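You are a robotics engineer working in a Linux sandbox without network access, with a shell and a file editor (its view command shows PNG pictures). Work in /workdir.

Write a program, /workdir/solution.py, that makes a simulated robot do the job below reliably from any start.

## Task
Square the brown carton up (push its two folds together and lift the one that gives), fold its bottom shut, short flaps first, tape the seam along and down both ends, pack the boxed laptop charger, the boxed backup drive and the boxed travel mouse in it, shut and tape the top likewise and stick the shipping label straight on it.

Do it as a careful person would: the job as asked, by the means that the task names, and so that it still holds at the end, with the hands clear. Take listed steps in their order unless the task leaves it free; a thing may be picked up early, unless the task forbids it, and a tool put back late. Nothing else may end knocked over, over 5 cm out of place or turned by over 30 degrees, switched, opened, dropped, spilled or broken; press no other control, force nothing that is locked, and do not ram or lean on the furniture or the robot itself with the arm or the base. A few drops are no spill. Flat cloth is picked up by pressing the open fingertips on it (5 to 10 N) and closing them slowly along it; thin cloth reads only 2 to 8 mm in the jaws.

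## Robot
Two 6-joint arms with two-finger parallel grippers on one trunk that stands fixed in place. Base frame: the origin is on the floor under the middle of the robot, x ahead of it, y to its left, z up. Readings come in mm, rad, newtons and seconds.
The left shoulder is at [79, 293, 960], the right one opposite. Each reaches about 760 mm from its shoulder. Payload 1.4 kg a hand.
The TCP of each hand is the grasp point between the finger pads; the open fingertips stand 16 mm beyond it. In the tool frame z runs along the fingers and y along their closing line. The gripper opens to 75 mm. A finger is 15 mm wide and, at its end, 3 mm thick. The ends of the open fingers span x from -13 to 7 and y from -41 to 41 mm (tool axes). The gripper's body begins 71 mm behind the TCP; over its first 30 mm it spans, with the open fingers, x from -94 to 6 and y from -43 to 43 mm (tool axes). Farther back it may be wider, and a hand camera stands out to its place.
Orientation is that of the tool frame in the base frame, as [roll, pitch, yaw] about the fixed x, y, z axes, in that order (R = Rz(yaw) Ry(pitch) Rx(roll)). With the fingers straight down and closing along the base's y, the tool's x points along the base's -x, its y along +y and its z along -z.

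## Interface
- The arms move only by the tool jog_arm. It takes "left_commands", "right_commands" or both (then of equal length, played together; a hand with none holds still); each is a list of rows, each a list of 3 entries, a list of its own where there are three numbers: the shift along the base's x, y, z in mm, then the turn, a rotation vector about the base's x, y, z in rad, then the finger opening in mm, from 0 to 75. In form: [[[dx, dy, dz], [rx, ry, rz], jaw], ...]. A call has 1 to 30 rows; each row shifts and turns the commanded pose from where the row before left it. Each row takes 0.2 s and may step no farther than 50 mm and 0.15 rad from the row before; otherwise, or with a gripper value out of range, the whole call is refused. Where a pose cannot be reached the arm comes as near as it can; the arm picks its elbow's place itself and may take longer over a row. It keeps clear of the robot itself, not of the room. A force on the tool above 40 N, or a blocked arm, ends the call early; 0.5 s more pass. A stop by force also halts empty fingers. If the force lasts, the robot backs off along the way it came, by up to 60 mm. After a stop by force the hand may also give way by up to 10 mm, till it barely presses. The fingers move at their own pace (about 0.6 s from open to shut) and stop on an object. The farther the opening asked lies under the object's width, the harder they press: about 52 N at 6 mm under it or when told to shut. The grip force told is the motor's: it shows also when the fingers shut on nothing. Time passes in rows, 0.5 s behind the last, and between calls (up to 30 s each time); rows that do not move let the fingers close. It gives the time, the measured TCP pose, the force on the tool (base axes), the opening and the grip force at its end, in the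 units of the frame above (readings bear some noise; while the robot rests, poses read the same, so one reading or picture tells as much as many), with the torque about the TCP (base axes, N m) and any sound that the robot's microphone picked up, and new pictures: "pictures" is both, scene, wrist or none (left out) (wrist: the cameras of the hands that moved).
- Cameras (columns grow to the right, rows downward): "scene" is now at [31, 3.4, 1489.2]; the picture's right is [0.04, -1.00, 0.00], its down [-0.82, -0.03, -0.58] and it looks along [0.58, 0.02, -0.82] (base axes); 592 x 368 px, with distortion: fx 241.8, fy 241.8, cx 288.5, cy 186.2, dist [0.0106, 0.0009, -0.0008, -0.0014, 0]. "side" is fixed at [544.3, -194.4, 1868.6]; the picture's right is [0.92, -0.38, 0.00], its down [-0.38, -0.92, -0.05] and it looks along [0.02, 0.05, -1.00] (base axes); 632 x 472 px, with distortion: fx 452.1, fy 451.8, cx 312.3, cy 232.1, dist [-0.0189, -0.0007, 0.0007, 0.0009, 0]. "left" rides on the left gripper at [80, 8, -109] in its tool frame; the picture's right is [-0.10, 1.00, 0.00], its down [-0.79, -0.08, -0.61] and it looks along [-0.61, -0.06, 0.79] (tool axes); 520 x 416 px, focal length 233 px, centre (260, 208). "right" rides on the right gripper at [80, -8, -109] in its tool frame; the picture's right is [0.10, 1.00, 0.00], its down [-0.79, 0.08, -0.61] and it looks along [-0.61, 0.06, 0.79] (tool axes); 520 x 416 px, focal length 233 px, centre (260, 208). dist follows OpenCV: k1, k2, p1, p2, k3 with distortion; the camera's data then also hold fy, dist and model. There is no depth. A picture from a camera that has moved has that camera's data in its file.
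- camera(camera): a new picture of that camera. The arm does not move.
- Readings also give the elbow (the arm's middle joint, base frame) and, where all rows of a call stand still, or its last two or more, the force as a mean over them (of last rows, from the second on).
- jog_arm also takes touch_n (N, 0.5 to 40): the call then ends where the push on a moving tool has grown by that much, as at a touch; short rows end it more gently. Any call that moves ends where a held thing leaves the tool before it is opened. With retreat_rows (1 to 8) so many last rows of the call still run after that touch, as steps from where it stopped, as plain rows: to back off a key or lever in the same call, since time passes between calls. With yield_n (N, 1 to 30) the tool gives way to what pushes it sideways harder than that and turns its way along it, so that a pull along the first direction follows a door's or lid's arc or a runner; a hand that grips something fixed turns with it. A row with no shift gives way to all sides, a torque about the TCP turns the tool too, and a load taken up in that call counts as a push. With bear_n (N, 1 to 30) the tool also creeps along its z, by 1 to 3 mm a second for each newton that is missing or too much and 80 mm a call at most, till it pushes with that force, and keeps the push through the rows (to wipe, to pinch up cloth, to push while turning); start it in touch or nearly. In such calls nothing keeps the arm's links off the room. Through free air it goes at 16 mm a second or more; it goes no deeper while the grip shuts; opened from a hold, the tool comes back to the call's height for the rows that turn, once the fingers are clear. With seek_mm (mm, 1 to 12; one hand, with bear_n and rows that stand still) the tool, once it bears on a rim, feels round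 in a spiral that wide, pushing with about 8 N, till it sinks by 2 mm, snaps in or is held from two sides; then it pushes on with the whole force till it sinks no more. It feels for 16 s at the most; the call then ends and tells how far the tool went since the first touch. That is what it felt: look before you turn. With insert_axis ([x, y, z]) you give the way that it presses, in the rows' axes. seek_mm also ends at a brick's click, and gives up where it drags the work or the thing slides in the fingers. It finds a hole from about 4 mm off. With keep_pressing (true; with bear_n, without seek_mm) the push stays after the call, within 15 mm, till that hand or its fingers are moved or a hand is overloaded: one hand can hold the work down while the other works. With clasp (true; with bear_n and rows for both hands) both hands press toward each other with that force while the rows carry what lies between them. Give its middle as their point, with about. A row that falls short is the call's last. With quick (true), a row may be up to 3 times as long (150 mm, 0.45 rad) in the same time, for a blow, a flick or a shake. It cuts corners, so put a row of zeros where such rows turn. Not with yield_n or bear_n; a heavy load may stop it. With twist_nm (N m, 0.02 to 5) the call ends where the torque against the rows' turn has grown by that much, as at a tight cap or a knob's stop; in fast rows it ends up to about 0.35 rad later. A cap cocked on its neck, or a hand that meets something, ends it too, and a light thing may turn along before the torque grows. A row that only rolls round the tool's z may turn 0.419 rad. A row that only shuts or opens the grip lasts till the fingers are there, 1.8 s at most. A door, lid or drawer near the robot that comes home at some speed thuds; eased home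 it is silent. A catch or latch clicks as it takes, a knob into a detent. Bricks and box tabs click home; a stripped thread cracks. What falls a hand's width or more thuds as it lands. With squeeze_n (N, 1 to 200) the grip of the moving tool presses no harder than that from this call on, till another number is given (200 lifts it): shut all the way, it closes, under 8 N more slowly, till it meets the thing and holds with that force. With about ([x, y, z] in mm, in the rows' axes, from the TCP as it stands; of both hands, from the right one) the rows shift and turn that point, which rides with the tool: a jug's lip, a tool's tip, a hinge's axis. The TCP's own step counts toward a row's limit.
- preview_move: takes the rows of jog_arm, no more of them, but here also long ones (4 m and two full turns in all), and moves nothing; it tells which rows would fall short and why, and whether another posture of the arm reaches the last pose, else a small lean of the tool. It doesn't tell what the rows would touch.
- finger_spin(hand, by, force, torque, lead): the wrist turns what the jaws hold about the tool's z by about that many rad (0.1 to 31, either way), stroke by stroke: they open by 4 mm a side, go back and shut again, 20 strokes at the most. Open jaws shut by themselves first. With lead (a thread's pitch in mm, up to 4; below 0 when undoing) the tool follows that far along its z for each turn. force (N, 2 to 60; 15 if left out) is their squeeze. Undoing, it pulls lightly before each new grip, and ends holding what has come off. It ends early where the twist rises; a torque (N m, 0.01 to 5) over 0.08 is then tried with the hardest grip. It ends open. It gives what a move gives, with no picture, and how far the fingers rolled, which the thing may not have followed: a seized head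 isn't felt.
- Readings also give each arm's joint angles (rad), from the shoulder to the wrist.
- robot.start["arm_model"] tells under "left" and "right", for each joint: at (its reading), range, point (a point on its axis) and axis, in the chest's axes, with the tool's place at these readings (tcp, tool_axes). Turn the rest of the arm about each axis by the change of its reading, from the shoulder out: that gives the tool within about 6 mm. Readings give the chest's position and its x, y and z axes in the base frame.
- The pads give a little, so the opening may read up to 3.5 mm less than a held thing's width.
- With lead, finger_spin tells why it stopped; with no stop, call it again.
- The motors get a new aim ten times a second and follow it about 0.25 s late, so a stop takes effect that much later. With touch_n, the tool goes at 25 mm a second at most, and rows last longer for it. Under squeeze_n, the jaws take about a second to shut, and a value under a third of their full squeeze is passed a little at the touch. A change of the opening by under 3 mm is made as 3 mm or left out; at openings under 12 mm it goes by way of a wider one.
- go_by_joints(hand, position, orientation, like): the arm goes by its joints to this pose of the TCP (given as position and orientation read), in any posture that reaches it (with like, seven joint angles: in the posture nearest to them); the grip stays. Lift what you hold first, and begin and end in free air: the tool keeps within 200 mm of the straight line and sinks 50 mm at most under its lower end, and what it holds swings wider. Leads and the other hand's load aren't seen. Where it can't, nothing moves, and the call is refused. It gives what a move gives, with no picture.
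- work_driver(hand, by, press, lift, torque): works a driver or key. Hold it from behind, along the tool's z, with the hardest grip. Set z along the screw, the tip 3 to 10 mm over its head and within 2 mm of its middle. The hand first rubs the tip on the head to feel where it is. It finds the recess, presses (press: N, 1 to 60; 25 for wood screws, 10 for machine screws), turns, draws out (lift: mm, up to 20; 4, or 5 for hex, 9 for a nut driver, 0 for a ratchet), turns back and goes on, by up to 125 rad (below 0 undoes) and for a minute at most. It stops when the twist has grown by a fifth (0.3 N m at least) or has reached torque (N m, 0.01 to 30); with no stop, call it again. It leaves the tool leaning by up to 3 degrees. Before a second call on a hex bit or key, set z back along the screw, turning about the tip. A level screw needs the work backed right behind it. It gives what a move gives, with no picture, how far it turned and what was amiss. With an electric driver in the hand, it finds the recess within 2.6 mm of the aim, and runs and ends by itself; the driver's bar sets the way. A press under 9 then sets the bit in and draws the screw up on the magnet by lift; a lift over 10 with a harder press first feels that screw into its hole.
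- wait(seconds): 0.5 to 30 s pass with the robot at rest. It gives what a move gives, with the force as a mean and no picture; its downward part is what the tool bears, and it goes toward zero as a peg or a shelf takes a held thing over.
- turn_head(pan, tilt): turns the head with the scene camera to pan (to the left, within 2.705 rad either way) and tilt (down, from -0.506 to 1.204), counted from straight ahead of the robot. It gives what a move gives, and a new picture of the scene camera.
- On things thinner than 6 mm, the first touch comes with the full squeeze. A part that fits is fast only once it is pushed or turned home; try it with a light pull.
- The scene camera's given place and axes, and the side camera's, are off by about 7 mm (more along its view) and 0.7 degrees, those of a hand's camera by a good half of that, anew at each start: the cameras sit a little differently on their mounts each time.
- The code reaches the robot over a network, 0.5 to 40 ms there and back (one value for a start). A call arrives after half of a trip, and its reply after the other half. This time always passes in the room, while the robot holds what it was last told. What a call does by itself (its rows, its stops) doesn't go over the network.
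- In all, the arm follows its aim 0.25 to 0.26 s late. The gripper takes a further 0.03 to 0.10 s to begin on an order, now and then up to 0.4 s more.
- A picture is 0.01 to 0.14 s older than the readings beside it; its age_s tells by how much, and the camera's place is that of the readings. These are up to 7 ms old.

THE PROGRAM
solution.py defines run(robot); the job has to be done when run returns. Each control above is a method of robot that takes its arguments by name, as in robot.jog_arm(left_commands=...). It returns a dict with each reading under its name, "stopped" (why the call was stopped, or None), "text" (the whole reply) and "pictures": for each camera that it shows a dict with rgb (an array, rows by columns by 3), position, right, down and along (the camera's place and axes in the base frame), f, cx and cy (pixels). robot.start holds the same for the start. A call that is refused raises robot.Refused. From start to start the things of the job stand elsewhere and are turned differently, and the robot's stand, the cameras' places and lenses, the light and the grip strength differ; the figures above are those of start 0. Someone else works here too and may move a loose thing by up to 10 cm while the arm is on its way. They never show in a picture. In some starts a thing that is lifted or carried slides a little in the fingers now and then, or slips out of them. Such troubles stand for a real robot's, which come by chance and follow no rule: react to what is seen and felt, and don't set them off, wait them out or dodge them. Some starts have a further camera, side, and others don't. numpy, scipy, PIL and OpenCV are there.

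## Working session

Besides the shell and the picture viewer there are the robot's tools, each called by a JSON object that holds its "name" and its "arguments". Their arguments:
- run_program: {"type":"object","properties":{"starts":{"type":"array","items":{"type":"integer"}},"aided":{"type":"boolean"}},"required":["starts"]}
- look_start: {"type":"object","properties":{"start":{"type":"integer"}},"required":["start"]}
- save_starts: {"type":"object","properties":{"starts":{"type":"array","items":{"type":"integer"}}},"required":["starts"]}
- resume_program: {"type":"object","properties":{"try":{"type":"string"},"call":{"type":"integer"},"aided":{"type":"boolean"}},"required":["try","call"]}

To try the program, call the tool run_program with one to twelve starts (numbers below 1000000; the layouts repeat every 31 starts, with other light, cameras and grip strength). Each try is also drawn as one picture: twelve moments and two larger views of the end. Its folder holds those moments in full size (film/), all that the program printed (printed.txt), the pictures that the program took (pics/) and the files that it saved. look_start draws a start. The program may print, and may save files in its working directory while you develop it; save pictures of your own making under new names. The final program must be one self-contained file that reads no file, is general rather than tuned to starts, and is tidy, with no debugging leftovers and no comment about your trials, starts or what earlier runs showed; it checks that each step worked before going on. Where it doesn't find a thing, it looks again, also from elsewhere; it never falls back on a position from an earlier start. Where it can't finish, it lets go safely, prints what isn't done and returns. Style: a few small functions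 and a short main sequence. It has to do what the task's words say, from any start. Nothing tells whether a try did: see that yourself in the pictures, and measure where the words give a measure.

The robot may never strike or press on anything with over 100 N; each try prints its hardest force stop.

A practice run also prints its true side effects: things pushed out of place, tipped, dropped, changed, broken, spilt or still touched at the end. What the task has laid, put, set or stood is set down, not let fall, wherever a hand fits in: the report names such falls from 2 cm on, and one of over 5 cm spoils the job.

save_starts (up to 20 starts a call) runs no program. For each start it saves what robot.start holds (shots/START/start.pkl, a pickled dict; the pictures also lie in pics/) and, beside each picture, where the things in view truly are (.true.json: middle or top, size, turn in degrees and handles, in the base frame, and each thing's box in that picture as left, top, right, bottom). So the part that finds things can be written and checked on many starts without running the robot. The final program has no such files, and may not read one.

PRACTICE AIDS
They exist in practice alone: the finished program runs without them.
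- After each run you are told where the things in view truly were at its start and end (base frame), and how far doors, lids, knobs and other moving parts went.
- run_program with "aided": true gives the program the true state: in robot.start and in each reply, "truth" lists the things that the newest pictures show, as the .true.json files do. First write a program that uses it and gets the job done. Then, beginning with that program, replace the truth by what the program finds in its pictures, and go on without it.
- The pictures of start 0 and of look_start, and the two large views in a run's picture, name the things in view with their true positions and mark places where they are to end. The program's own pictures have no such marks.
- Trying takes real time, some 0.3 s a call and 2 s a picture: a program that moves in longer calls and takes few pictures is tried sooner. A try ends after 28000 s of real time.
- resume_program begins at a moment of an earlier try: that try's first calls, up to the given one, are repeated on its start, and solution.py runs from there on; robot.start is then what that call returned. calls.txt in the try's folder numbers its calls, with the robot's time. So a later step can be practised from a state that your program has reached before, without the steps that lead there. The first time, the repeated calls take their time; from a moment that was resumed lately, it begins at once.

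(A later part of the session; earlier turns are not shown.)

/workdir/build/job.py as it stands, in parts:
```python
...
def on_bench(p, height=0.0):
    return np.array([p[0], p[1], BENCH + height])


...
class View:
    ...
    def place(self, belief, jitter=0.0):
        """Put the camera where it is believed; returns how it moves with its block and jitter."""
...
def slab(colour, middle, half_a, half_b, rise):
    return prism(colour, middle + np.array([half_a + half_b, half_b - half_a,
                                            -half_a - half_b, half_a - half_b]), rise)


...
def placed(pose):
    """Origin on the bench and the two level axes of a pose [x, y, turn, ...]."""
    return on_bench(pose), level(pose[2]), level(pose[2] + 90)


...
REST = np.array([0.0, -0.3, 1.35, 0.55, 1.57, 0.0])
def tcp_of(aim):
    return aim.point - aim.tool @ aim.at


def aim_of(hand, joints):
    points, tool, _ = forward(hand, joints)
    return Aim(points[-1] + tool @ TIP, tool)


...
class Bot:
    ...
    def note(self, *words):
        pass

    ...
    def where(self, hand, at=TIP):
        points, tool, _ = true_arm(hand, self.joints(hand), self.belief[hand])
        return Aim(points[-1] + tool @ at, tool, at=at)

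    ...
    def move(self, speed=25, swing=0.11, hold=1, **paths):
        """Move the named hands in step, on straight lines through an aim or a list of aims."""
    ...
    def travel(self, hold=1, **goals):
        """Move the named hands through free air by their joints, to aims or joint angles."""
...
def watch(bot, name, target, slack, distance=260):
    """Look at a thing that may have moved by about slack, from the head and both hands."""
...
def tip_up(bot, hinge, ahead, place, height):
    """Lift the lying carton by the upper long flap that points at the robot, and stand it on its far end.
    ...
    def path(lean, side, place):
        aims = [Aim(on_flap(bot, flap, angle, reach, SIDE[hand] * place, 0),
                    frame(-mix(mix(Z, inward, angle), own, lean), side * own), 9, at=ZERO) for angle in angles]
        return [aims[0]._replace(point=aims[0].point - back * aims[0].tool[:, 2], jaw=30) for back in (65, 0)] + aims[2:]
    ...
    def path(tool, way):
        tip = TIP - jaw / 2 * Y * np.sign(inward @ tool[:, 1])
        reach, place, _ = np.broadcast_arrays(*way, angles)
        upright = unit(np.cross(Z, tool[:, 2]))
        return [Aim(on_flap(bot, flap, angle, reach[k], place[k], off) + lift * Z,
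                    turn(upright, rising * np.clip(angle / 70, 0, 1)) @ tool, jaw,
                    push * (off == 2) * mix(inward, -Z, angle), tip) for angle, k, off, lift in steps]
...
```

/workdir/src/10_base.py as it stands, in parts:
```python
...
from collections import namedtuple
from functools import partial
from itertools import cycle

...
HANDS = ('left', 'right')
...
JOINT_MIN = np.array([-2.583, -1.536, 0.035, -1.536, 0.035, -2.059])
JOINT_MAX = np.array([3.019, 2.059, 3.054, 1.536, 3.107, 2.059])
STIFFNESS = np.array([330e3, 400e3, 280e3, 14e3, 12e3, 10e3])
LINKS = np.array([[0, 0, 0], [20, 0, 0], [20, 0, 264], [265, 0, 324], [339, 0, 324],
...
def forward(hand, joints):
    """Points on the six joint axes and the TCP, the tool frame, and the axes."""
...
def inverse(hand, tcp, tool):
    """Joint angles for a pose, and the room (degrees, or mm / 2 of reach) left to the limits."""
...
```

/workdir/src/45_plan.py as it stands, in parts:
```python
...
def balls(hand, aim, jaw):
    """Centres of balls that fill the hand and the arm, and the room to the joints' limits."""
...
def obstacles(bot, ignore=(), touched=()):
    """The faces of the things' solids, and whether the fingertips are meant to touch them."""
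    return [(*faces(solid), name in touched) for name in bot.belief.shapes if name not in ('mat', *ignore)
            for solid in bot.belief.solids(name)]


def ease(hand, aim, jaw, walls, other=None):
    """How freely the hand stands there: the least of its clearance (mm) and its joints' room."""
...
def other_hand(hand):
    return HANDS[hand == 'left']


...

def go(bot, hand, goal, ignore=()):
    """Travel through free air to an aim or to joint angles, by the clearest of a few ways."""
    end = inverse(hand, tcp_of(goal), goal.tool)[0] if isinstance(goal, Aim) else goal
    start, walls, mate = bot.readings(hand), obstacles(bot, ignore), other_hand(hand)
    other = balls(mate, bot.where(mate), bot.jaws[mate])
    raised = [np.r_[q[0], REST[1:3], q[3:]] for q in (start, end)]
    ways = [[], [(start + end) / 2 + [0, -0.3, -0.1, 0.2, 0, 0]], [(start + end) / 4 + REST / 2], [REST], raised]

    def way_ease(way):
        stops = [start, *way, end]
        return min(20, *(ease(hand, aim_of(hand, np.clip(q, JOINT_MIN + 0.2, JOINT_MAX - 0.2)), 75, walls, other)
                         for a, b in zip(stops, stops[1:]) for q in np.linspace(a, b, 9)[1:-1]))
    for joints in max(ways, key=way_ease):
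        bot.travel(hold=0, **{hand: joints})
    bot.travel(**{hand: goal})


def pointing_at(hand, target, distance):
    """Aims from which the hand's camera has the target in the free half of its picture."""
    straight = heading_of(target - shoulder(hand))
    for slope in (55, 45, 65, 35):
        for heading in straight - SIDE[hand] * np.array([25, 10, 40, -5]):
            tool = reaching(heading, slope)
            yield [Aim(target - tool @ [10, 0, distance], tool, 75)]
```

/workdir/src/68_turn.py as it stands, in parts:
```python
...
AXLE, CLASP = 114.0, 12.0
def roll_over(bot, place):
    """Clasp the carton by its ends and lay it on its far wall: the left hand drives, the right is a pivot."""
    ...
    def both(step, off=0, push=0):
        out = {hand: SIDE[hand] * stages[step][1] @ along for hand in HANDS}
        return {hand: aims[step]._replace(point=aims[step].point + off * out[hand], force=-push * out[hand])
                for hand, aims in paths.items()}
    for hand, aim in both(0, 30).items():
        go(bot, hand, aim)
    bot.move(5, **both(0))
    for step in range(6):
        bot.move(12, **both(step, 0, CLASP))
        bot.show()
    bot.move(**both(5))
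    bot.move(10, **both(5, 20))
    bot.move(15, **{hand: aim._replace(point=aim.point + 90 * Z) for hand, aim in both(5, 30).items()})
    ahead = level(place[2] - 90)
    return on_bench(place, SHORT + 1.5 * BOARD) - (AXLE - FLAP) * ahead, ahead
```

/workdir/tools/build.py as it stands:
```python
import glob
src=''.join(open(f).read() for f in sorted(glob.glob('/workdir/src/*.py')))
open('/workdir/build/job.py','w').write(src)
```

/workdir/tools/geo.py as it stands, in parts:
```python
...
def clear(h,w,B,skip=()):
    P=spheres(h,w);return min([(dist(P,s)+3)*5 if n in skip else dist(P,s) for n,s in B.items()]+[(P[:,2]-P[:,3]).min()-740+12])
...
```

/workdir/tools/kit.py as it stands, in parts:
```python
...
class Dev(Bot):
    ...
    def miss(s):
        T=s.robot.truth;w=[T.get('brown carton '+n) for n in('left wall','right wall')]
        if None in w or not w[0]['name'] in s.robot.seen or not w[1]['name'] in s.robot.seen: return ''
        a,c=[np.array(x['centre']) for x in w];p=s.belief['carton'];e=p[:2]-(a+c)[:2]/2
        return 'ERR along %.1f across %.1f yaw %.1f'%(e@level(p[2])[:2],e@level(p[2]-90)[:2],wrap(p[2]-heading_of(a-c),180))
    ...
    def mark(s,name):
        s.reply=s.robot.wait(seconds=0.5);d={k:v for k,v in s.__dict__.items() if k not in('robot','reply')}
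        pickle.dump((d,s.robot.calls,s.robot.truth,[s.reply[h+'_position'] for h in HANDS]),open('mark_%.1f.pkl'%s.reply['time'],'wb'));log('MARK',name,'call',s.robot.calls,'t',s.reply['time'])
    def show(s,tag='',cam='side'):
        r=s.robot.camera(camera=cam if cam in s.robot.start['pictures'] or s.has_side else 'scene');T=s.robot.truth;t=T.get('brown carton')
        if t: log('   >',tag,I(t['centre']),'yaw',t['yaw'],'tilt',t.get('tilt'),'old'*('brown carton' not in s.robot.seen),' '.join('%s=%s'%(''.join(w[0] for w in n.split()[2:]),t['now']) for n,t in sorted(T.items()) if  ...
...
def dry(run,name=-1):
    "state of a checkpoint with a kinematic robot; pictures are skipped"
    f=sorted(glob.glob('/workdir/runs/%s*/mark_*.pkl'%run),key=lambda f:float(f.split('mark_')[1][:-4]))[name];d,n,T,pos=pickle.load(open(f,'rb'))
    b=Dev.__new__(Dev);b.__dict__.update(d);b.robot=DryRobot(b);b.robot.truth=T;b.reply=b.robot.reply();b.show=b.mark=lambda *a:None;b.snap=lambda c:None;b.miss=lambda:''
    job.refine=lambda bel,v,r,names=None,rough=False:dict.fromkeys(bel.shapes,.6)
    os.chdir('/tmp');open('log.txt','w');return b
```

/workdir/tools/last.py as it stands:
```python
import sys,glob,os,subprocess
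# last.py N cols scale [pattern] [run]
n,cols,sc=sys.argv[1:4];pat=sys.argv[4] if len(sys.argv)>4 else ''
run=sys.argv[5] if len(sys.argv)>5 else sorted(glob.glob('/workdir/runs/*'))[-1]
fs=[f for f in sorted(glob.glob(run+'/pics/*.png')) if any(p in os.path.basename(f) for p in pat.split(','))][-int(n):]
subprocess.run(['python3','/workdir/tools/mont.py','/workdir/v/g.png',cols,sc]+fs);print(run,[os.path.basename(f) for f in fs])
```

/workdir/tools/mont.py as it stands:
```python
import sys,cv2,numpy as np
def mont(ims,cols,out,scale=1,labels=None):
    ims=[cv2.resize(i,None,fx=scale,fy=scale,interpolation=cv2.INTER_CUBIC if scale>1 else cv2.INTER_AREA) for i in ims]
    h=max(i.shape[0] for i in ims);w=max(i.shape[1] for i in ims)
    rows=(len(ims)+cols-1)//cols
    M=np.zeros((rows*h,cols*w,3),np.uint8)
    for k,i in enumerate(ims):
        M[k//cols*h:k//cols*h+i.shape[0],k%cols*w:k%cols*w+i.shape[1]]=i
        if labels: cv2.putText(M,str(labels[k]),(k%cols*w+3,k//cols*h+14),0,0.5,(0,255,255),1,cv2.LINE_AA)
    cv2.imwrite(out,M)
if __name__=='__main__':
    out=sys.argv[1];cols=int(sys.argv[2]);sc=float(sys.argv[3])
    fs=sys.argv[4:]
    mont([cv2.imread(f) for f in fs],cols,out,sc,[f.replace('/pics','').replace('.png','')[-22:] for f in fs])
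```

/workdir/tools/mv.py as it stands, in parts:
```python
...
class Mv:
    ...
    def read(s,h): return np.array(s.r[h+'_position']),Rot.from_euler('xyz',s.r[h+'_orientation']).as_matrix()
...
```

```bash
cd /workdir && cat src/20_sight.py
```

```text
# ---------------------------------------------------------------- estimating from pictures

Solid = namedtuple('Solid', 'colour corners')
ARM_SIGMA = np.r_[[0.009] * 3, [0.035] * 3, 8, 4, 3, [4] * 3, [0.006] * 3]
HEAD_SIGMA = np.r_[[7] * 3, [0.012] * 3]
JITTER = np.r_[[0.0022] * 3, [0.0042] * 3]


class Belief:
    """All that is estimated (arm errors, camera mounts, things), as one Gaussian in named blocks."""

    def __init__(self):
        self.mean, self.cov, self.slots, self.shapes = np.zeros(0), np.zeros((0, 0)), {}, {}

    def __getitem__(self, name):
        return self.mean[self.slots[name]]

    def set(self, name, value, sigma, shape=None):
        self.drop(name)
        self.slots[name] = len(self.mean) + np.arange(len(sigma))
        self.mean = np.r_[self.mean, np.broadcast_to(value, len(sigma))]
        self.cov = np.pad(self.cov, (0, len(sigma)))
        self.loosen(name, sigma)
        if shape:
            self.shapes[name] = shape

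    def loosen(self, name, sigma):
        self.cov[self.slots[name], self.slots[name]] += np.square(sigma)

    def drop(self, name):
        self.shapes.pop(name, None)
        gone = self.slots.pop(name, None)
        if gone is not None:
            self.mean = np.delete(self.mean, gone)
            self.cov = np.delete(np.delete(self.cov, gone, 0), gone, 1)
            self.slots = {k: v - len(gone) * (v[0] > gone[0]) for k, v in self.slots.items()}

    def solids(self, name):
        return self.shapes[name](self[name])


class View:
    """A picture, its colour classes, and where its camera is believed to be."""

    def __init__(self, camera, picture, joints=None, mount=None):
        self.camera, self.joints, self.mount = camera, joints, mount
        self.rgb = cv2.GaussianBlur(np.asarray(picture['rgb'], np.float32), (0, 0), 0.8)
        self.focal = np.array([picture['f'], picture.get('fy', picture['f'])])
        self.centre = np.array([picture['cx'], picture['cy']])
        self.dist = picture.get('dist', np.zeros(5))
        self.told = camera_pose(picture)
        self.eye, self.axes = self.told
        self.masks = {}

    def place(self, belief, jitter=0.0):
        """Put the camera where it is believed; returns how it moves with its block and jitter."""
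        block = belief[self.camera]
        if self.joints is None:
            self.eye, self.axes = self.told[0] + block[:3], rot(block[3:]) @ self.told[1]
            return np.eye(6), np.zeros((6, 6))
        points, tool, axes = true_arm(self.camera, self.joints + jitter, block)
        self.eye = points[-1] + tool @ (self.mount[0] + block[9:12])
        self.axes = tool @ rot(block[12:]) @ self.mount[1]
        by_joint = np.vstack([np.cross(axes, self.eye - points[:6]).T, axes.T])
        return np.hstack([by_joint, np.eye(6, 3), np.kron(np.eye(2), tool)]), by_joint

    def project(self, points):
        local = (points - self.eye) @ self.axes
        xy = local[..., :2] / np.maximum(local[..., 2:], 1.0)
        k1, k2, p1, p2, k3 = self.dist
        r2 = np.minimum(np.square(xy).sum(-1, keepdims=True), 4)
        skew = np.array([p2, p1])
        xy = xy * (1 + r2 * (k1 + r2 * (k2 + r2 * k3)) + 2 * (xy @ skew)[..., None]) + r2 * skew
        return self.centre + self.focal * xy

    def sample(self, image, points):
        return read_at(image, self.project(points))

    def bench_colour(self):
        ground = self.sample(self.rgb, bench_grid(0, 10)[25:60, 25:125]).reshape(-1, 3)
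        ground = ground[ground.min(1) > 40]
        low, high = np.percentile(ground.min(1), [75, 92])
        return np.median(ground[(ground.min(1) >= low) & (ground.min(1) <= high)], 0)

    def classify(self, bench_colour):
        """Sort the pixels by their colour relative to that of the bench top."""
        logs = np.log((self.rgb + 4) / (bench_colour + 4))
        red, blue, light = logs[..., 0] - logs[..., 1], logs[..., 2] - logs[..., 1], logs.mean(2)
        off_mat, off_roll = np.hypot(red + 0.385, blue + 0.07), red - 0.13 + 0.53 * blue
        masks = dict(
            mat=(off_mat < 0.08) & (light > -1.4),
            bench=(abs(red) < 0.09) & (abs(blue) < 0.12) & (light > -0.6),
            card=(np.hypot(red - 0.17, blue + 0.21) < 0.08) & (light > -1.8),
            blue=(blue > 0.2) & (red < -0.09),
            green=(red < -0.14) & (abs(blue - 0.39 * red - 0.07) < 0.09) & (off_mat > 0.06),
            orange=(red > 0.15) & (blue < -0.6 * red) & (off_roll > 0.02 - 0.5 * np.maximum(0, blue + 0.3)),
            tape=(red > 0.25) & (blue < -0.33) & (off_roll < 0.02) & (off_roll > -0.15),
            red=(red > 0.55) & (blue > -0.25),
            dark=(light < -0.8) & (abs(red + 0.03) < 0.15) & (blue > -0.11) & (blue < 0.21),
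            white=(light > -0.3) & (abs(red + 0.04) < 0.06) & (blue > 0.045))
        masks['open'] = np.ones(red.shape, bool)
        if self.joints is not None:
            blobs = cv2.connectedComponents(masks['dark'].astype(np.uint8))[1]
            hand = (blobs == np.bincount(blobs[-60:].ravel(), masks['dark'][-60:].ravel()).argmax())
            masks['open'] = cv2.dilate(hand.astype(np.uint8), np.ones((5, 5))) == 0
        self.masks = {name: (mask & masks['open']).astype(np.float32) for name, mask in masks.items()}

    def beside(self, colour):
        """What may lie next to the outline of a solid of this colour."""
        if colour in ('mat', 'white'):
            return self.masks['bench' if colour == 'mat' else 'dark']
        return self.masks['open'] * (1 - self.masks[colour]) * (1 - self.masks['dark'])


def camera_pose(picture):
    u, _, vt = np.linalg.svd(np.column_stack([picture[k] for k in ('right', 'down', 'along')]))
    return np.array(picture['position'], float), u @ vt


def read_at(image, pixels):
    return cv2.remap(image, pixels.astype(np.float32), None, cv2.INTER_LINEAR)


def bench_grid(height, step):
    x, y = np.meshgrid(np.arange(100, 850, step), np.arange(-850, 550, step), indexing='ij')
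    return np.dstack([x, y, np.full(x.shape, BENCH + height)])


def prism(colour, outline, rise):
    """A convex solid: an outline and the same outline shifted by rise."""
    return Solid(colour, np.vstack([outline, np.asarray(outline) + rise]))


def slab(colour, middle, half_a, half_b, rise):
    return prism(colour, middle + np.array([half_a + half_b, half_b - half_a,
                                            -half_a - half_b, half_a - half_b]), rise)


def faces(solid):
    """Outward normals and offsets of a solid's sides, then of its two ends."""
    first, second = np.split(solid.corners, 2)
    along = np.roll(first, -1, 0) - first
    normals = np.vstack([np.cross(along, second - first), [np.cross(along[0], along[1])] * 2])
    on_face = np.vstack([first, first[:1], second[:1]])
    normals *= (np.sign((normals * (on_face - solid.corners.mean(0))).sum(1))
                / np.linalg.norm(normals, axis=1))[:, None]
    return normals, (normals * on_face).sum(1)


def ray_depth(solid, eye, rays):
    """How far rays from the eye go before they meet the solid (inf where they miss it)."""
    normals, offsets = faces(solid)
    rate = rays @ normals.T + 1e-12
    depth = (offsets - normals @ eye) / rate
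    enter, leave = np.where(rate < 0, depth, 0).max(1), np.where(rate > 0, depth, np.inf).min(1)
    return np.where(enter < leave, enter, np.inf)


def outline_edges(solid, eye):
    """Index pairs of the corners between which the solid's outline runs."""
    normals, offsets = faces(solid)
    seen = normals @ eye > offsets
    n = len(seen) - 2
    return [pair for k in range(n) for pair, other in (
        ((k, (k + 1) % n), n), ((n + k, n + (k + 1) % n), n + 1), ((k, n + k), (k - 1) % n))
        if seen[k] != seen[other]]


def outline_points(view, solids, others):
    """Points on the visible outline: solid index, corner weights, outward direction, edge number."""
    corners = np.vstack([solid.corners for solid in solids])
    rows, first = [], 0
    for index, solid in enumerate(solids):
        for i, j in outline_edges(solid, view.eye):
            a, b = solid.corners[i], solid.corners[j]
            count = int(np.linalg.norm(b - a) / 7 + 0.5)
            if count:
                out = unit(np.cross(a - view.eye, b - view.eye))
                out *= np.sign(out @ (a - solid.corners.mean(0)))
                rows += [(index, first + i, first + j, (k + 0.5) / count, *out) for k in range(count)]
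        first += len(solid.corners)
    rows = np.array(rows)
    index, i, j = rows[:, :3].astype(int).T
    weights = np.eye(first)[i] * (1 - rows[:, 3:4]) + np.eye(first)[j] * rows[:, 3:4]
    rays = weights @ corners - view.eye
    pixels = view.project(weights @ corners)
    keep = (rays @ view.axes[:, 2] > 40) & (pixels > 4).all(1)
    keep &= (pixels < np.array(view.rgb.shape[1::-1]) - 5).all(1)
    rays += rows[:, 4:] * (rays @ view.axes[:, 2:]) * 3 / view.focal[0]
    colours = np.array([solid.colour for solid in solids])[index]
    for solid in solids + others:
        depth = ray_depth(solid, view.eye, rays)
        keep &= (depth > 0.995) & (np.isinf(depth) | (colours != solid.colour))
    return colours[keep], weights[keep], rows[keep, 4:], (i * first + j)[keep]


Match = namedtuple('Match', 'name weights pixels normals trust expected')


def match_outline(view, belief, name, reach):
    """Search across the thing's expected outline, up to reach pixels, for its colour's border."""
    solids = belief.solids(name)
    others = [solid for other in belief.shapes if other != name for solid in belief.solids(other)]
    colours, weights, outward, edge = outline_points(view, solids, others)
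    if not len(edge):
        return Match(name, weights, np.zeros((0, 2)), np.zeros((0, 2)), np.zeros(0), 0)
    pixels = view.project(weights @ np.vstack([solid.corners for solid in solids]))
    normals = outward @ view.axes[:, :2]
    normals /= np.linalg.norm(normals, axis=1)[:, None]
    steps = np.arange(-reach - 3, reach + 3.1, 0.5)
    lines = pixels[:, None] + steps[:, None] * normals[:, None]
    rgb = read_at(view.rgb, lines)
    slope = np.linalg.norm(rgb[:, 7:-5] - rgb[:, 5:-7], axis=2)
    score = np.zeros_like(slope)
    for colour in set(colours):
        border = read_at(view.masks[colour], lines)[:, :-12] * read_at(view.beside(colour), lines)[:, 12:]
        score[colours == colour] = (border * slope)[colours == colour]
    row, peak = np.arange(len(edge)), score.argmax(1).clip(1, score.shape[1] - 2)
    before, top, after = (slope[row, peak + k] for k in (-1, 0, 1))
    found = (score[row, peak] > 5) & (top >= before) & (top >= after)
    shift = steps[peak + 6] + 0.25 * (before - after) / np.minimum(before - 2 * top + after, -1e-3)
    crowd = np.bincount(edge, found)[edge]
    return Match(name, weights[found], (pixels + shift[:, None] * normals)[found], normals[found],
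                 1 / (0.3 + 0.12 * crowd[found]), len(edge))


def corner_slopes(belief, name):
    """A thing's corners and their derivatives by its parameters."""
    def corners(values):
        return np.vstack([solid.corners for solid in belief.shapes[name](values)])
    here = corners(belief[name])
    return here, np.dstack([(corners(belief[name] + step) - here) / 1e-3
                            for step in 1e-3 * np.eye(len(belief[name]))])


def misfit(view, belief, key, matches, shapes):
    """The matched points' distances from the outlines (pixels), and their Jacobian."""
    by_block, by_jitter = view.place(belief, belief[key])
    errors, jacobians = [], []
    for match in matches:
        corners, slopes = shapes[match.name]
        points = match.weights @ corners
        local = (points - view.eye) @ view.axes
        across = match.normals * view.focal / local[:, 2:]
        by_point = np.c_[across, -(across * local[:, :2]).sum(1) / local[:, 2]] @ view.axes.T
        by_camera = np.c_[-by_point, np.cross(by_point, points - view.eye)]
        jacobian = np.zeros((len(points), len(belief.mean)))
        jacobian[:, belief.slots[view.camera]] = by_camera @ by_block
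        jacobian[:, belief.slots[key]] = by_camera @ by_jitter
        jacobian[:, belief.slots[match.name]] = np.einsum(
            'nk,nkp->np', by_point, np.tensordot(match.weights, slopes, 1))
        errors.append(((view.project(points) - match.pixels) * match.normals).sum(1))
        jacobians.append(jacobian)
    return np.hstack(errors), np.vstack(jacobians)


def refine(belief, views, reaches, names=None, rough=False):
    """Fit the belief to the views; returns for each thing the share of its outline that fits."""
    names = names or list(belief.shapes)
    for key in range(len(views)):
        belief.set(key, 0, JITTER)
    prior, prior_info = belief.mean.copy(), np.linalg.inv(belief.cov)
    for reach in reaches:
        matches = []
        for key, view in enumerate(views):
            view.place(belief, belief[key])
            matches.append([match_outline(view, belief, name, reach) for name in names])
        for _ in range(3):
            shapes = {name: corner_slopes(belief, name) for name in names}
            info, pull, fits = prior_info.copy(), prior_info @ (belief.mean - prior), []
            for key, view in enumerate(views):
                errors, jacobian = misfit(view, belief, key, matches[key], shapes)
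                weight = np.hstack([m.trust for m in matches[key]]) / (1 + (errors / (reach / 4)) ** 2)
                weight /= max(1, reach / 4) ** 2
                info += jacobian.T @ (jacobian * weight[:, None])
                pull += jacobian.T @ (errors * weight)
                fits += np.split(abs(errors) < 1.5, np.cumsum([len(m.trust) for m in matches[key]])[:-1])
            belief.mean -= np.linalg.solve(info, pull)
    if not rough:
        belief.cov = np.linalg.inv(info)
    for key in range(len(views)):
        belief.drop(key)
    good = np.reshape([fit.sum() for fit in fits], (len(views), -1)).sum(0)
    expected = np.array([[m.expected for m in row] for row in matches]).sum(0)
    return dict(zip(names, good / (expected + 3)))


def top_view(views, colour, grid):
    """For each grid point, the share of the pictures that show this colour there."""
    votes, voters = 0, 0.3
    for view in views:
        rays = grid - view.eye
        good = (rays @ view.axes[:, 2] > 50) & (-rays[..., 2] > 0.35 * np.linalg.norm(rays, axis=2))
        votes = votes + good * view.sample(view.masks[colour], grid)
        voters = voters + good * view.sample(view.masks['open'], grid)
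    return (votes / voters).astype(np.float32)


def search(views, shape, height, turns):
    """Slide and turn a shape's top view over the bench; returns its best [x, y, turn] and score."""
    grid, best = bench_grid(height, 5), (None, -np.inf)
    colours = {solid.colour for solid in shape(ZERO)}
    maps = {colour: top_view(views, colour, grid) for colour in colours}
    half = int(max(np.hypot(*solid.corners[:, :2].T).max() for solid in shape(ZERO)) / 5) + 6
    for angle in turns:
        score = 0
        for colour in colours:
            stamp = np.zeros((2 * half + 1,) * 2, np.float32)
            for solid in shape([0, 0, angle]):
                hull = cv2.convexHull(np.round((solid.corners[:, 1::-1] / 5 + half) * 8).astype(np.int32))
                if solid.colour == colour or stamp.any():
                    cv2.fillConvexPoly(stamp, hull, float(solid.colour == colour), shift=3)
            rim = cv2.dilate(stamp, np.ones((9, 9))) - stamp
            score = score + cv2.filter2D(maps[colour], -1, (stamp - rim) / stamp.sum(),
                                         borderType=cv2.BORDER_CONSTANT) / len(colours)
        if score.max() > best[1]:
            best = np.r_[grid.reshape(-1, 3)[score.argmax(), :2], angle], score.max()
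    return best
```

```bash
cd /workdir && python3 - <<'EOF'
s=open('/workdir/src/68_turn.py').read()
i=s.index("    bot.move(15, **{hand: aim._replace(point=aim.point + 90")
s=s[:i]+'''    bot.move(15, **{hand: aim._replace(point=aim.point + 40 * Z) for hand, aim in both(5, 40).items()})
    bot.belief.set('carton', place, [1, 1, 1], lying_shape)


def lying_shape(pose):
    """The carton on its far wall, about the axle that it was rolled on; its top flaps point along v."""
    origin, u, v = placed(pose)
    half = (UPSIDE_DOWN + BOARD) / 2
    return [slab('card', origin + (AXLE - half) * v, (LONG / 2 + BOARD) * u, half * v, (SHORT + 2 * BOARD) * Z)]


def turn_over(bot, place):
    """Turn the carton onto its taped bottom, in two quarter turns."""
    roll_over(bot, [place[0] + 10, place[1], 100])
    bot.note('lying', watch(bot, 'carton', on_bench(place, 80), [12, 12, 6])[1], bot.belief['carton'])
    bot.mark('lying')
    origin, _, v = placed(bot.belief['carton'])
    tip_up(bot, origin + (AXLE - FLAP) * v + (SHORT + 1.5 * BOARD) * Z, -v, place, UPRIGHT)
'''
open('/workdir/src/68_turn.py','w').write(s)
EOF
tools/sol <<'EOF'
for h in HANDS: go(b,h,REST)
turn_over(b,[440,-165,130]);b.show()
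log(watch(b,'carton',on_bench(b.belief['carton'],80),[15,15,8,1,5,5,5,10])[1],b.belief['carton'],b.miss())
b.mark('upright')
EOF
```

```text
(no output)
```

{"name": "resume_program", "arguments": {"try": "093_start1", "call": 304, "aided": true}}

```text
start 1: the program ran to its end; ended at 591 s after 21 calls; force stops 1, the hardest at 40 N; side effects: carton back is still touched; carton back bottom is still touched; picture: runs/094_start1/film.png
truly, at the start (base frame, mm): brown carton middle [450.0, -115.0, 742.0], turned -90.0 degrees; boxed laptop charger middle [350.0, 186.0, 757.0], turned 62.0 degrees; brown carton inside top [410.0, -115.0, 818.0], turned -90.0 degrees; boxed backup drive middle [489.0, 132.0, 752.0], turned -122.0 degrees; boxed travel mouse middle [402.0, 323.0, 758.0], turned 32.0 degrees; shipping label middle [614.0, 120.0, 815.0], turned -90.0 degrees; brown carton left bottom flap middle [370.0, -85.0, 748.0], turned to 0.0 degrees (shut 90.0, open 0.0); brown carton front bottom flap middle [366.0, -115.0, 742.0], turned to 0.0 degrees (shut 90.0, open 0.0); brown carton left wall middle [450.0, -85.0, 748.0], turned to 2.0 degrees (shut 90.0, open 0.0); brown carton back bottom flap middle [366.0, -265.0, 751.0], turned to 0.0 degrees (shut 90.0, open 0.0); brown carton back wall middle [450.0, -265.0, 751.0], turned to 178.0 degrees (shut 90.0, open 0.0); brown carton left top flap middle [530.0, -85.0, 748.0], turned to 0.0 degrees (shut 90.0, open 0.0); brown carton front top flap middle [534.0, -115.0, 742.0], turned to 0.0 degrees (shut 90.0, open 0.0); brown carton back top flap middle [534.0, -265.0, 751.0], turned to 0.0 degrees (shut 90.0, open 0.0); label feeder middle [640.0, 120.0, 777.0],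 turned -90.0 degrees
truly, at the end (base frame, mm): brown carton middle [344.0, -188.0, 861.0], turned -62.0 degrees; boxed laptop charger middle [350.0, 186.0, 757.0], turned 62.0 degrees; brown carton inside top [411.0, -152.0, 901.0], turned -62.0 degrees; boxed backup drive middle [489.0, 132.0, 752.0], turned -122.0 degrees; boxed travel mouse middle [402.0, 323.0, 758.0], turned 32.0 degrees; shipping label middle [614.0, 120.0, 815.0], turned -90.0 degrees; brown carton right top flap middle [463.0, -248.0, 781.0], turned to 0.2 degrees (shut 90.0, open 0.0); brown carton right wall middle [464.0, -248.0, 861.0], turned to 88.1 degrees (shut 90.0, open 0.0); brown carton left bottom flap middle [379.0, -94.0, 903.0], turned to 89.9 degrees (shut 90.0, open 0.0); brown carton left wall middle [362.0, -60.0, 861.0], turned to 88.1 degrees (shut 90.0, open 0.0); brown carton back bottom flap middle [448.0, -137.0, 907.0], turned to 90.2 degrees (shut 90.0, open 0.0); brown carton back wall middle [481.0, -119.0, 861.0], turned to 91.9 degrees (shut 90.0, open 0.0); brown carton right bottom flap middle [446.0, -214.0, 903.0], turned to 89.9 degrees (shut 90.0, open 0.0); brown carton front bottom flap middle [378.0, -170.0, 907.0], turned to 90.2 degrees (shut 90.0, open 0.0); brown carton left top flap middle [362.0, -60.0, 781.0], turned to -0.1 degrees (shut 90.0, open 0.0); brown carton back top flap middle [483.0, -118.0, 778.0], turned to -3.5 degrees (shut 90.0, open 0.0)
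truly, parts that move: brown carton left bottom flap turns from 90 (shut) to 0 (open) degrees: 0 at the start, 0 to 90 on the way, 89.9 at the end; brown carton front bottom flap turns from 90 (shut) to 0 (open) degrees: 0 at the start, 0 to 90.3 on the way, 90.2 at the end; brown carton left wall turns from 90 (shut) to 0 (open) degrees: 2 at the start, 2 to 88.1 on the way, 88.1 at the end; brown carton back bottom flap turns from 90 (shut) to 0 (open) degrees: 0 at the start, 0 to 90.2 on the way, 90.2 at the end; brown carton back wall turns from 90 (shut) to 0 (open) degrees: 178 at the start, 91.9 to 178 on the way, 91.9 at the end; brown carton left top flap turns from 90 (shut) to 0 (open) degrees: 0 at the start, -0.1 to 0 on the way, -0.1 at the end; brown carton front top flap turns from 90 (shut) to 0 (open) degrees: 0 at the start, -0.3 to 4.1 on the way, 4.1 at the end; brown carton back top flap turns from 90 (shut) to 0 (open) degrees: 0 at the start, -3.5 to 1.8 on the way, -3.5 at the end
```

```bash
cd /workdir && tools/lg 200 130 | grep -v "^go\|^watch" | tail -52; python3 tools/last.py 14 5 0.5
```

```text
 # ease right 12 (80, 20, -180)
 # ease left 20 (-35, 13, 52)
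roll_over:1361 579 r [515 -254 850] e [3 -5 -4] [-1 -1 -1] F [7 -7 -4] g0 
roll_over:1361 579 l [384 -90 946] e [10 -9 92] [-16 -12 2] F [-11 11 20] g58 
roll_over:1363 581 r [516 -253 850] e [4 -5 -4] [-1 -1 -1] F [14 -15 0] g0 
roll_over:1363 581 l [384 -92 945] e [10 -11 91] [-16 -12 2] F [-17 18 19] g58 
 > [386 -216 861] yaw -50 tilt 90 bbf=90.2 fbf=90.2 lbf=89.9 lw=88.1 rbf=89.9 
roll_over:1363 582 r [508 -247 875] e [-4 1 -15] [-3 0 1] F [7 -8 -1] g0 
roll_over:1363 582 l [381 -93 947] e [7 -11 57] [-9 -8 1] F [-8 9 10] g59 
 > [379 -209 869] yaw -50 tilt 90 bbf=90.2 fbf=90.2 lbf=89.9 lw=88.1 rbf=89.9 
roll_over:1363 584 r [486 -248 888] e [-13 11 -7] [-1 2 2] F [1 -1 -1] g0 
roll_over:1363 584 l [401 -86 939] e [9 -15 44] [-6 -7 0] F [1 0 0] g60 
 > [358 -191 861] yaw -59 tilt 90 bbf=90.2 fbf=90.2 lbf=89.9 lw=88.1 rbf=89.9 
roll_over:1363 586 r [475 -256 890] e [-9 11 -5] [0 2 2] F [2 -1 -2] g0 
roll_over:1363 586 l [424 -74 930] e [13 -11 35] [-4 -8 0] F [-1 1 2] g60 
 > [358 -188 861] yaw -59 tilt 90 bbf=90.2 fbf=90.2 lbf=89.9 lw=88.1 rbf=89.9 
roll_over:1363 588 r [461 -261 887] e [-8 11 -3] [0 2 2] F [2 0 -1] g0 
roll_over:1363 588 l [445 -69 907] e [14 -11 17] [-2 -7 1] F [0 0 4] g60 
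 > [352 -187 861] yaw -60 tilt 90 bbf=90.2 fbf=90.2 lbf=89.9 lw=88.1 rbf=89.9 
 TROUBLE stopped in row 7 (left hand): the force on the tool passed its limit at 40 N (the readings are from [] [array([458, -2
FAILED Trouble('stopped in row 7 (left hand): the force on the tool passed its limit at 40 N (the readings are from after the stop
 > [344 -188 861] yaw -62 tilt 90 bbf=90.2 btf=-3.5 fbf=90.2 ftf=4.1 lbf=89.9 lw=88.1 rbf=89.9 
/workdir/runs/094_start1 ['363_side.png', '365_side.png', '367_side.png', '369_side.png', '371_side.png', '373_side.png']
```

View /workdir/v/g.png

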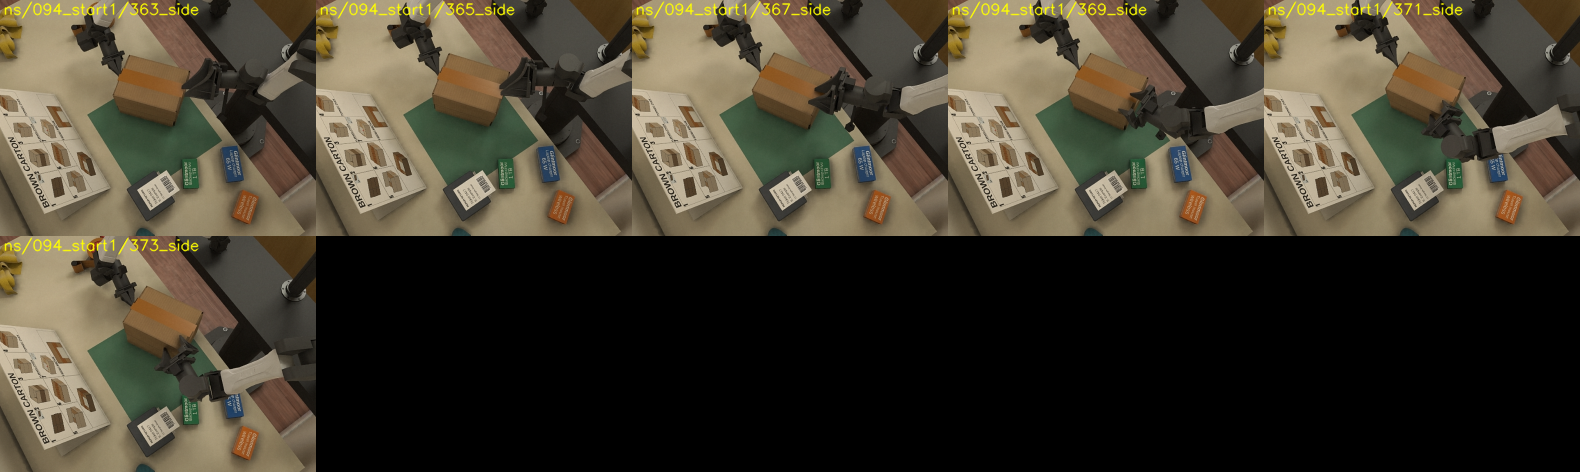

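```bash
cd /workdir && python3 - <<'EOF'
s=open('/workdir/src/45_plan.py').read()
i=s.index('def go(');j=s.index('def pointing_at')
s=s[:i]+'''def go(bot, hand, goal, ignore=()):
    """Travel through free air to an aim or to joint angles, by the simplest way that is clear."""
    goal = goal if isinstance(goal, Aim) else aim_of(hand, goal)
    start, end = bot.joints(hand), inverse(hand, tcp_of(goal), goal.tool)[0]
    walls, mate, jaw = obstacles(bot, ignore), other_hand(hand), max(bot.jaws[hand], goal.jaw or 0)
    other = balls(mate, bot.where(mate), bot.jaws[mate])

    def above(joints):
        points, tool, _ = forward(hand, joints)
        lifted = [inverse(hand, points[-1] + up * Z - back * tool[:, 2], tool)[0]
                  for up, back in ((80, 0), (50, 60), (150, 30))]
        return [[], *([np.clip(q, JOINT_MIN + 0.05, JOINT_MAX - 0.05)] for q in lifted)]

    @cache
    def leg_ease(a, b):
        stops = np.linspace(a, b, int(abs(np.subtract(a, b)) @ JOINT_SWEEP / 45) + 3)[1:]
        return min(ease(hand, aim_of(hand, np.clip(q, JOINT_MIN + 0.2, JOINT_MAX - 0.2)), jaw, walls, other)
                   for q in stops)
    middles = [[], [(start + end) / 2 + [0, -0.3, -0.1, 0.2, 0, 0]], [(start + end) / 4 + REST / 2], [REST],
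               [np.r_[q[0], REST[1:3], q[3:]] for q in (start, end)]]
    ways = sorted((a + b + c for a, b, c in product(above(start), middles, above(end))), key=len)
    enough = min(20, *(leg_ease(tuple(q), tuple(q)) for q in (start, end)))
    best, best_ease = [], -np.inf
    for way in ways:
        stops, least = [tuple(q) for q in (start, *way, end)], np.inf
        for leg in zip(stops, stops[1:]):
            least = min(least, leg_ease(*leg)) if least > best_ease else least
        if least > best_ease:
            best, best_ease = way, least
        if best_ease >= enough - 1:
            break
    if best_ease < 8:
        bot.note('way', hand, len(best), round(best_ease), round(enough))
    for joints in best:
        bot.travel(hold=0, **{hand: joints})
    bot.travel(**{hand: goal})


'''+s[j:]
open('/workdir/src/45_plan.py','w').write(s)
s=open('/workdir/src/10_base.py').read()
s=s.replace('from functools import partial\nfrom itertools import cycle','from functools import cache, partial\nfrom itertools import cycle, product')
s=s.replace("STIFFNESS =","JOINT_SWEEP = np.array([450, 300, 300, 250, 200, 100])\nSTIFFNESS =")
open('/workdir/src/10_base.py','w').write(s)
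EOF
python3 tools/build.py; cat > tools/g2.py <<'EOF'
import sys; sys.path.insert(0,'/workdir/tools')
from kit import *
b=dry('093');t=time.time()
for h in HANDS: go(b,h,REST)
turn_over(b,[440,-165,130]);print(time.time()-t)
EOF
python3 tools/g2.py; grep -v "^watch" /tmp/log.txt | cut -c1-60 | grep "go\|#\|!!"
```

```text
0.36615419387817383
go:812 4 l [ 440  300 1338] e [0 0 0] [0 0 0] F [0 0 0] g75 
go:812 7 r [ 440 -300 1338] e [0 0 0] [0 0 0] F [0 0 0] g75 
   # ease right 12 (80, 20, -180)
   # ease left 20 (-35, 13, 52)
   # way right 1 6 6
go:811 14 r [ 532 -275  924] e [0 0 0] [0 0 0] F [0 0 0] g75
go:812 16 r [ 531 -272  854] e [0 0 0] [0 0 0] F [0 0 0] g2 
go:811 22 l [358 -51 928] e [0 0 0] [0 0 0] F [0 0 0] g75 
go:812 23 l [355 -58 854] e [0 0 0] [0 0 0] F [0 0 0] g60 
go:812 44 l [ 440  300 1338] e [0 0 0] [0 0 0] F [0 0 0] g60
go:812 51 r [ 440 -300 1338] e [0 0 0] [0 0 0] F [0 0 0] g2 
   # ease left 25 (-76, 55, 0)
go:812 56 l [ 405  -28 1039] e [0 0 0] [0 0 0] F [0 0 0] g75
   # ease right 25 (45, 55, 0)
go:812 59 r [ 340 -264 1039] e [0 0 0] [0 0 0] F [0 0 0] g75
   # lying 0.6 [ 450. -165.  100.]
go:812 64 l [ 440  300 1338] e [0 0 0] [0 0 0] F [0 0 0] g75
go:812 69 r [ 295 -192  949] e [0 0 0] [0 0 0] F [0 0 0] g75
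```

{"name": "resume_program", "arguments": {"try": "093_start1", "call": 304, "aided": true}}

```text
start 1: the program ran to its end; ended at 657 s after 54 calls; force stops 0; side effects: none; picture: runs/095_start1/film.png
truly, at the start (base frame, mm): brown carton middle [450.0, -115.0, 742.0], turned -90.0 degrees; boxed laptop charger middle [350.0, 186.0, 757.0], turned 62.0 degrees; brown carton inside top [410.0, -115.0, 818.0], turned -90.0 degrees; boxed backup drive middle [489.0, 132.0, 752.0], turned -122.0 degrees; boxed travel mouse middle [402.0, 323.0, 758.0], turned 32.0 degrees; shipping label middle [614.0, 120.0, 815.0], turned -90.0 degrees; brown carton left bottom flap middle [370.0, -85.0, 748.0], turned to 0.0 degrees (shut 90.0, open 0.0); brown carton front bottom flap middle [366.0, -115.0, 742.0], turned to 0.0 degrees (shut 90.0, open 0.0); brown carton left wall middle [450.0, -85.0, 748.0], turned to 2.0 degrees (shut 90.0, open 0.0); brown carton back bottom flap middle [366.0, -265.0, 751.0], turned to 0.0 degrees (shut 90.0, open 0.0); brown carton back wall middle [450.0, -265.0, 751.0], turned to 178.0 degrees (shut 90.0, open 0.0); brown carton left top flap middle [530.0, -85.0, 748.0], turned to 0.0 degrees (shut 90.0, open 0.0); brown carton front top flap middle [534.0, -115.0, 742.0], turned to 0.0 degrees (shut 90.0, open 0.0); brown carton back top flap middle [534.0, -265.0, 751.0], turned to 0.0 degrees (shut 90.0, open 0.0); label feeder middle [640.0, 120.0, 777.0], turned -90.0 degrees
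truly, at the end (base frame, mm): brown carton middle [382.0, -171.0, 861.0], turned -79.0 degrees; boxed laptop charger middle [350.0, 186.0, 757.0], turned 62.0 degrees; brown carton inside top [457.0, -156.0, 901.0], turned -79.0 degrees; boxed backup drive middle [489.0, 132.0, 752.0], turned -122.0 degrees; boxed travel mouse middle [402.0, 323.0, 758.0], turned 32.0 degrees; shipping label middle [614.0, 120.0, 815.0], turned -90.0 degrees; brown carton left bottom flap middle [444.0, -92.0, 903.0], turned to 89.9 degrees (shut 90.0, open 0.0); brown carton left wall middle [438.0, -54.0, 861.0], turned to 88.1 degrees (shut 90.0, open 0.0); brown carton front bottom flap middle [420.0, -164.0, 907.0], turned to 90.1 degrees (shut 90.0, open 0.0); brown carton right bottom flap middle [472.0, -226.0, 903.0], turned to 89.9 degrees (shut 90.0, open 0.0); brown carton back bottom flap middle [496.0, -154.0, 907.0], turned to 90.2 degrees (shut 90.0, open 0.0); brown carton right wall middle [478.0, -264.0, 861.0], turned to 88.1 degrees (shut 90.0, open 0.0); brown carton back wall middle [534.0, -147.0, 861.0], turned to 91.9 degrees (shut 90.0, open 0.0); brown carton left top flap middle [438.0, -55.0, 781.0], turned to 1.2 degrees (shut 90.0, open 0.0); brown carton front top flap middle [383.0, -171.0, 778.0], turned to 2.0 degrees (shut 90.0, open 0.0); brown carton right top flap middle [478.0, -264.0, 781.0], turned to -0.7 degrees (shut 90.0, open 0.0)
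truly, parts that move: brown carton left bottom flap turns from 90 (shut) to 0 (open) degrees: 0 at the start, 0 to 89.9 on the way, 89.9 at the end; brown carton front bottom flap turns from 90 (shut) to 0 (open) degrees: 0 at the start, 0 to 90.2 on the way, 90.1 at the end; brown carton left wall turns from 90 (shut) to 0 (open) degrees: 2 at the start, 2 to 88.1 on the way, 88.1 at the end; brown carton back bottom flap turns from 90 (shut) to 0 (open) degrees: 0 at the start, 0 to 90.2 on the way, 90.2 at the end; brown carton back wall turns from 90 (shut) to 0 (open) degrees: 178 at the start, 91.9 to 178 on the way, 91.9 at the end; brown carton left top flap turns from 90 (shut) to 0 (open) degrees: 0 at the start, -0.1 to 1.2 on the way, 1.2 at the end; brown carton front top flap turns from 90 (shut) to 0 (open) degrees: 0 at the start, -3 to 2 on the way, 2 at the end; brown carton back top flap turns from 90 (shut) to 0 (open) degrees: 0 at the start, -2.7 to 18.8 on the way, 6.1 at the end
```

```bash
cd /workdir && tools/lg 200 130 | grep -v "^go\|^watch" | tail -52; python3 tools/last.py 14 5 0.5
```

```text
 # ease right 12 (80, 20, -180)
 # ease left 20 (-35, 13, 52)
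 # way right 1 6 6
roll_over:1383 575 r [510 -251 849] e [-2 -2 -5] [-1 0 0] F [2 -2 -1] g0 
roll_over:1383 575 l [375 -83 863] e [1 -2 9] [-1 -1 1] F [-2 2 3] g60 
roll_over:1385 576 r [511 -250 851] e [-1 -1 -3] [0 0 0] F [7 -7 -1] g0 
roll_over:1385 576 l [376 -85 862] e [2 -4 8] [-1 -1 0] F [-9 10 2] g60 
 > [382 -211 862] yaw -50 tilt 90 bbf=90.2 fbf=90.2 lbf=89.9 lw=88.1 rbf=89.9 
roll_over:1385 577 r [511 -250 884] e [-1 -1 -6] [0 0 0] F [8 -9 -1] g0 
roll_over:1385 577 l [375 -85 892] e [2 -3 2] [0 0 0] F [-6 8 -2] g60 
 > [382 -210 894] yaw -50 tilt 90 bbf=90.2 fbf=90.2 lbf=89.9 lw=88.1 rbf=89.9 
roll_over:1385 579 r [496 -257 891] e [-3 3 -4] [0 0 0] F [6 -8 -1] g0 
roll_over:1385 579 l [395 -69 897] e [4 2 2] [0 -1 1] F [-6 8 -3] g60 
 > [381 -192 919] yaw -59 tilt 109 bbf=90.2 fbf=90.2 lbf=89.8 lw=88.1 rbf=89.8 
roll_over:1385 582 r [483 -264 891] e [-2 3 -4] [0 0 0] F [5 -10 -2] g0 
roll_over:1385 582 l [414 -63 901] e [3 0 6] [0 -2 1] F [-5 10 0] g60 
 > [379 -186 924] yaw -68 tilt 109 bbf=90.2 fbf=90.1 lbf=89.8 lw=88.1 rbf=89.8 
roll_over:1385 583 r [467 -270 888] e [-2 2 -2] [0 0 0] F [2 -9 -1] g0 
roll_over:1385 583 l [441 -61 899] e [10 -3 9] [0 -5 1] F [-3 9 2] g60 
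 > [337 -175 863] yaw -82 tilt 91 bbf=90.1 fbf=90.1 lbf=89.8 lw=88.1 rbf=89.8 
roll_over:1385 585 r [467 -273 820] e [-2 -1 2] [0 0 0] F [1 -10 1] g0 
roll_over:1385 585 l [439 -63 850] e [8 -5 31] [-4 -5 -2] F [-1 13 11] g60 
 > [322 -180 861] yaw -81 tilt 90 bbf=90.1 btf=-2.7 fbf=90.1 ftf=1.7 lbf=89.8 lw=88.1 rbf=89.8 
roll_over:1387 587 r [469 -273 819] e [0 -1 0] [0 0 0] F [0 0 -1] g0 
roll_over:1387 587 l [431 -59 825] e [0 -1 6] [0 0 0] F [-1 0 0] g60 
roll_over:1388 588 r [474 -293 822] e [2 -1 3] [0 -1 0] F [-2 1 2] g0 
roll_over:1388 588 l [430 -38 817] e [2 1 -1] [1 0 1] F [2 -2 -2] g60 
roll_over:1389 589 r [474 -311 856] e [-2 0 -2] [0 0 -1] F [1 -1 -2] g0 
roll_over:1389 589 l [426 -19 860] e [2 0 2] [1 0 1] F [1 -2 -2] g60 
 # ease left 25 (-76, 55, 0)
 # ease right 25 (45, 55, 0)
 # lying 0.37142857142857144 [434.5 -165.6 101.5]
MARK lying call 337 t 611.3
tip_up:1028 624 r [361 -181 916] e [-1 -1 -1] [0 0 -1] F [0 1 -1] g75 
tip_up:1029 626 r [362 -181 917] e [0 -1 -1] [0 0 0] F [0 0 -1] g0 
 # gap 0.0
tip_up:1031 627 r [384 -177 980] e [1 -1 1] [0 -1 0] F [-1 -1 0] g0 
tip_up:1037 630 r [426 -178 963] e [-1 -2 0] [0 0 0] F [-1 -1 0] g0 
tip_up:1038 632 r [455 -155 921] e [-3 -5 -1] [-1 1 0] F [-2 -2 3] g0 
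tip_up:1039 634 r [463 -151 927] e [5 0 6] [0 -2 1] F [0 1 3] g30 
tip_up:1040 637 r [520 -128 918] e [32 -4 41] [-1 -11 -1] F [-8 -4 30] g30 
tip_up:1041 638 r [525 -125 923] e [36 0 46] [-1 -12 0] F [-7 -2 31] g44 
tip_up:1042 640 r [454 -155 944] e [0 -2 -3] [0 0 0] F [2 1 1] g44 
 > [382 -171 861] yaw -79 tilt 90 bbf=90.2 btf=6.1 fbf=90.1 ftf=2 lbf=89.9 lw=88.1 rbf=89.9 
 # ease left 25 (-76, 55, 0)
 # ease right 25 (45, 55, 0)
0.37373737373737376 [460.1 -164.5 103.5 -2.6 -3.4 3.2 2.8 2.2] ERR along -5.9 across 0.8 yaw 2.8
MARK upright call 358 t 657.2
/workdir/runs/095_start1 ['362_side.png', '365_side.png', '367_side.png', '369_side.png', '371_side.png', '373_side.png', '380_scene.png', '384_left.png', '385_right.png', '399_side.png', '402_scene.png', '406_left.png', '407_right.png']
```

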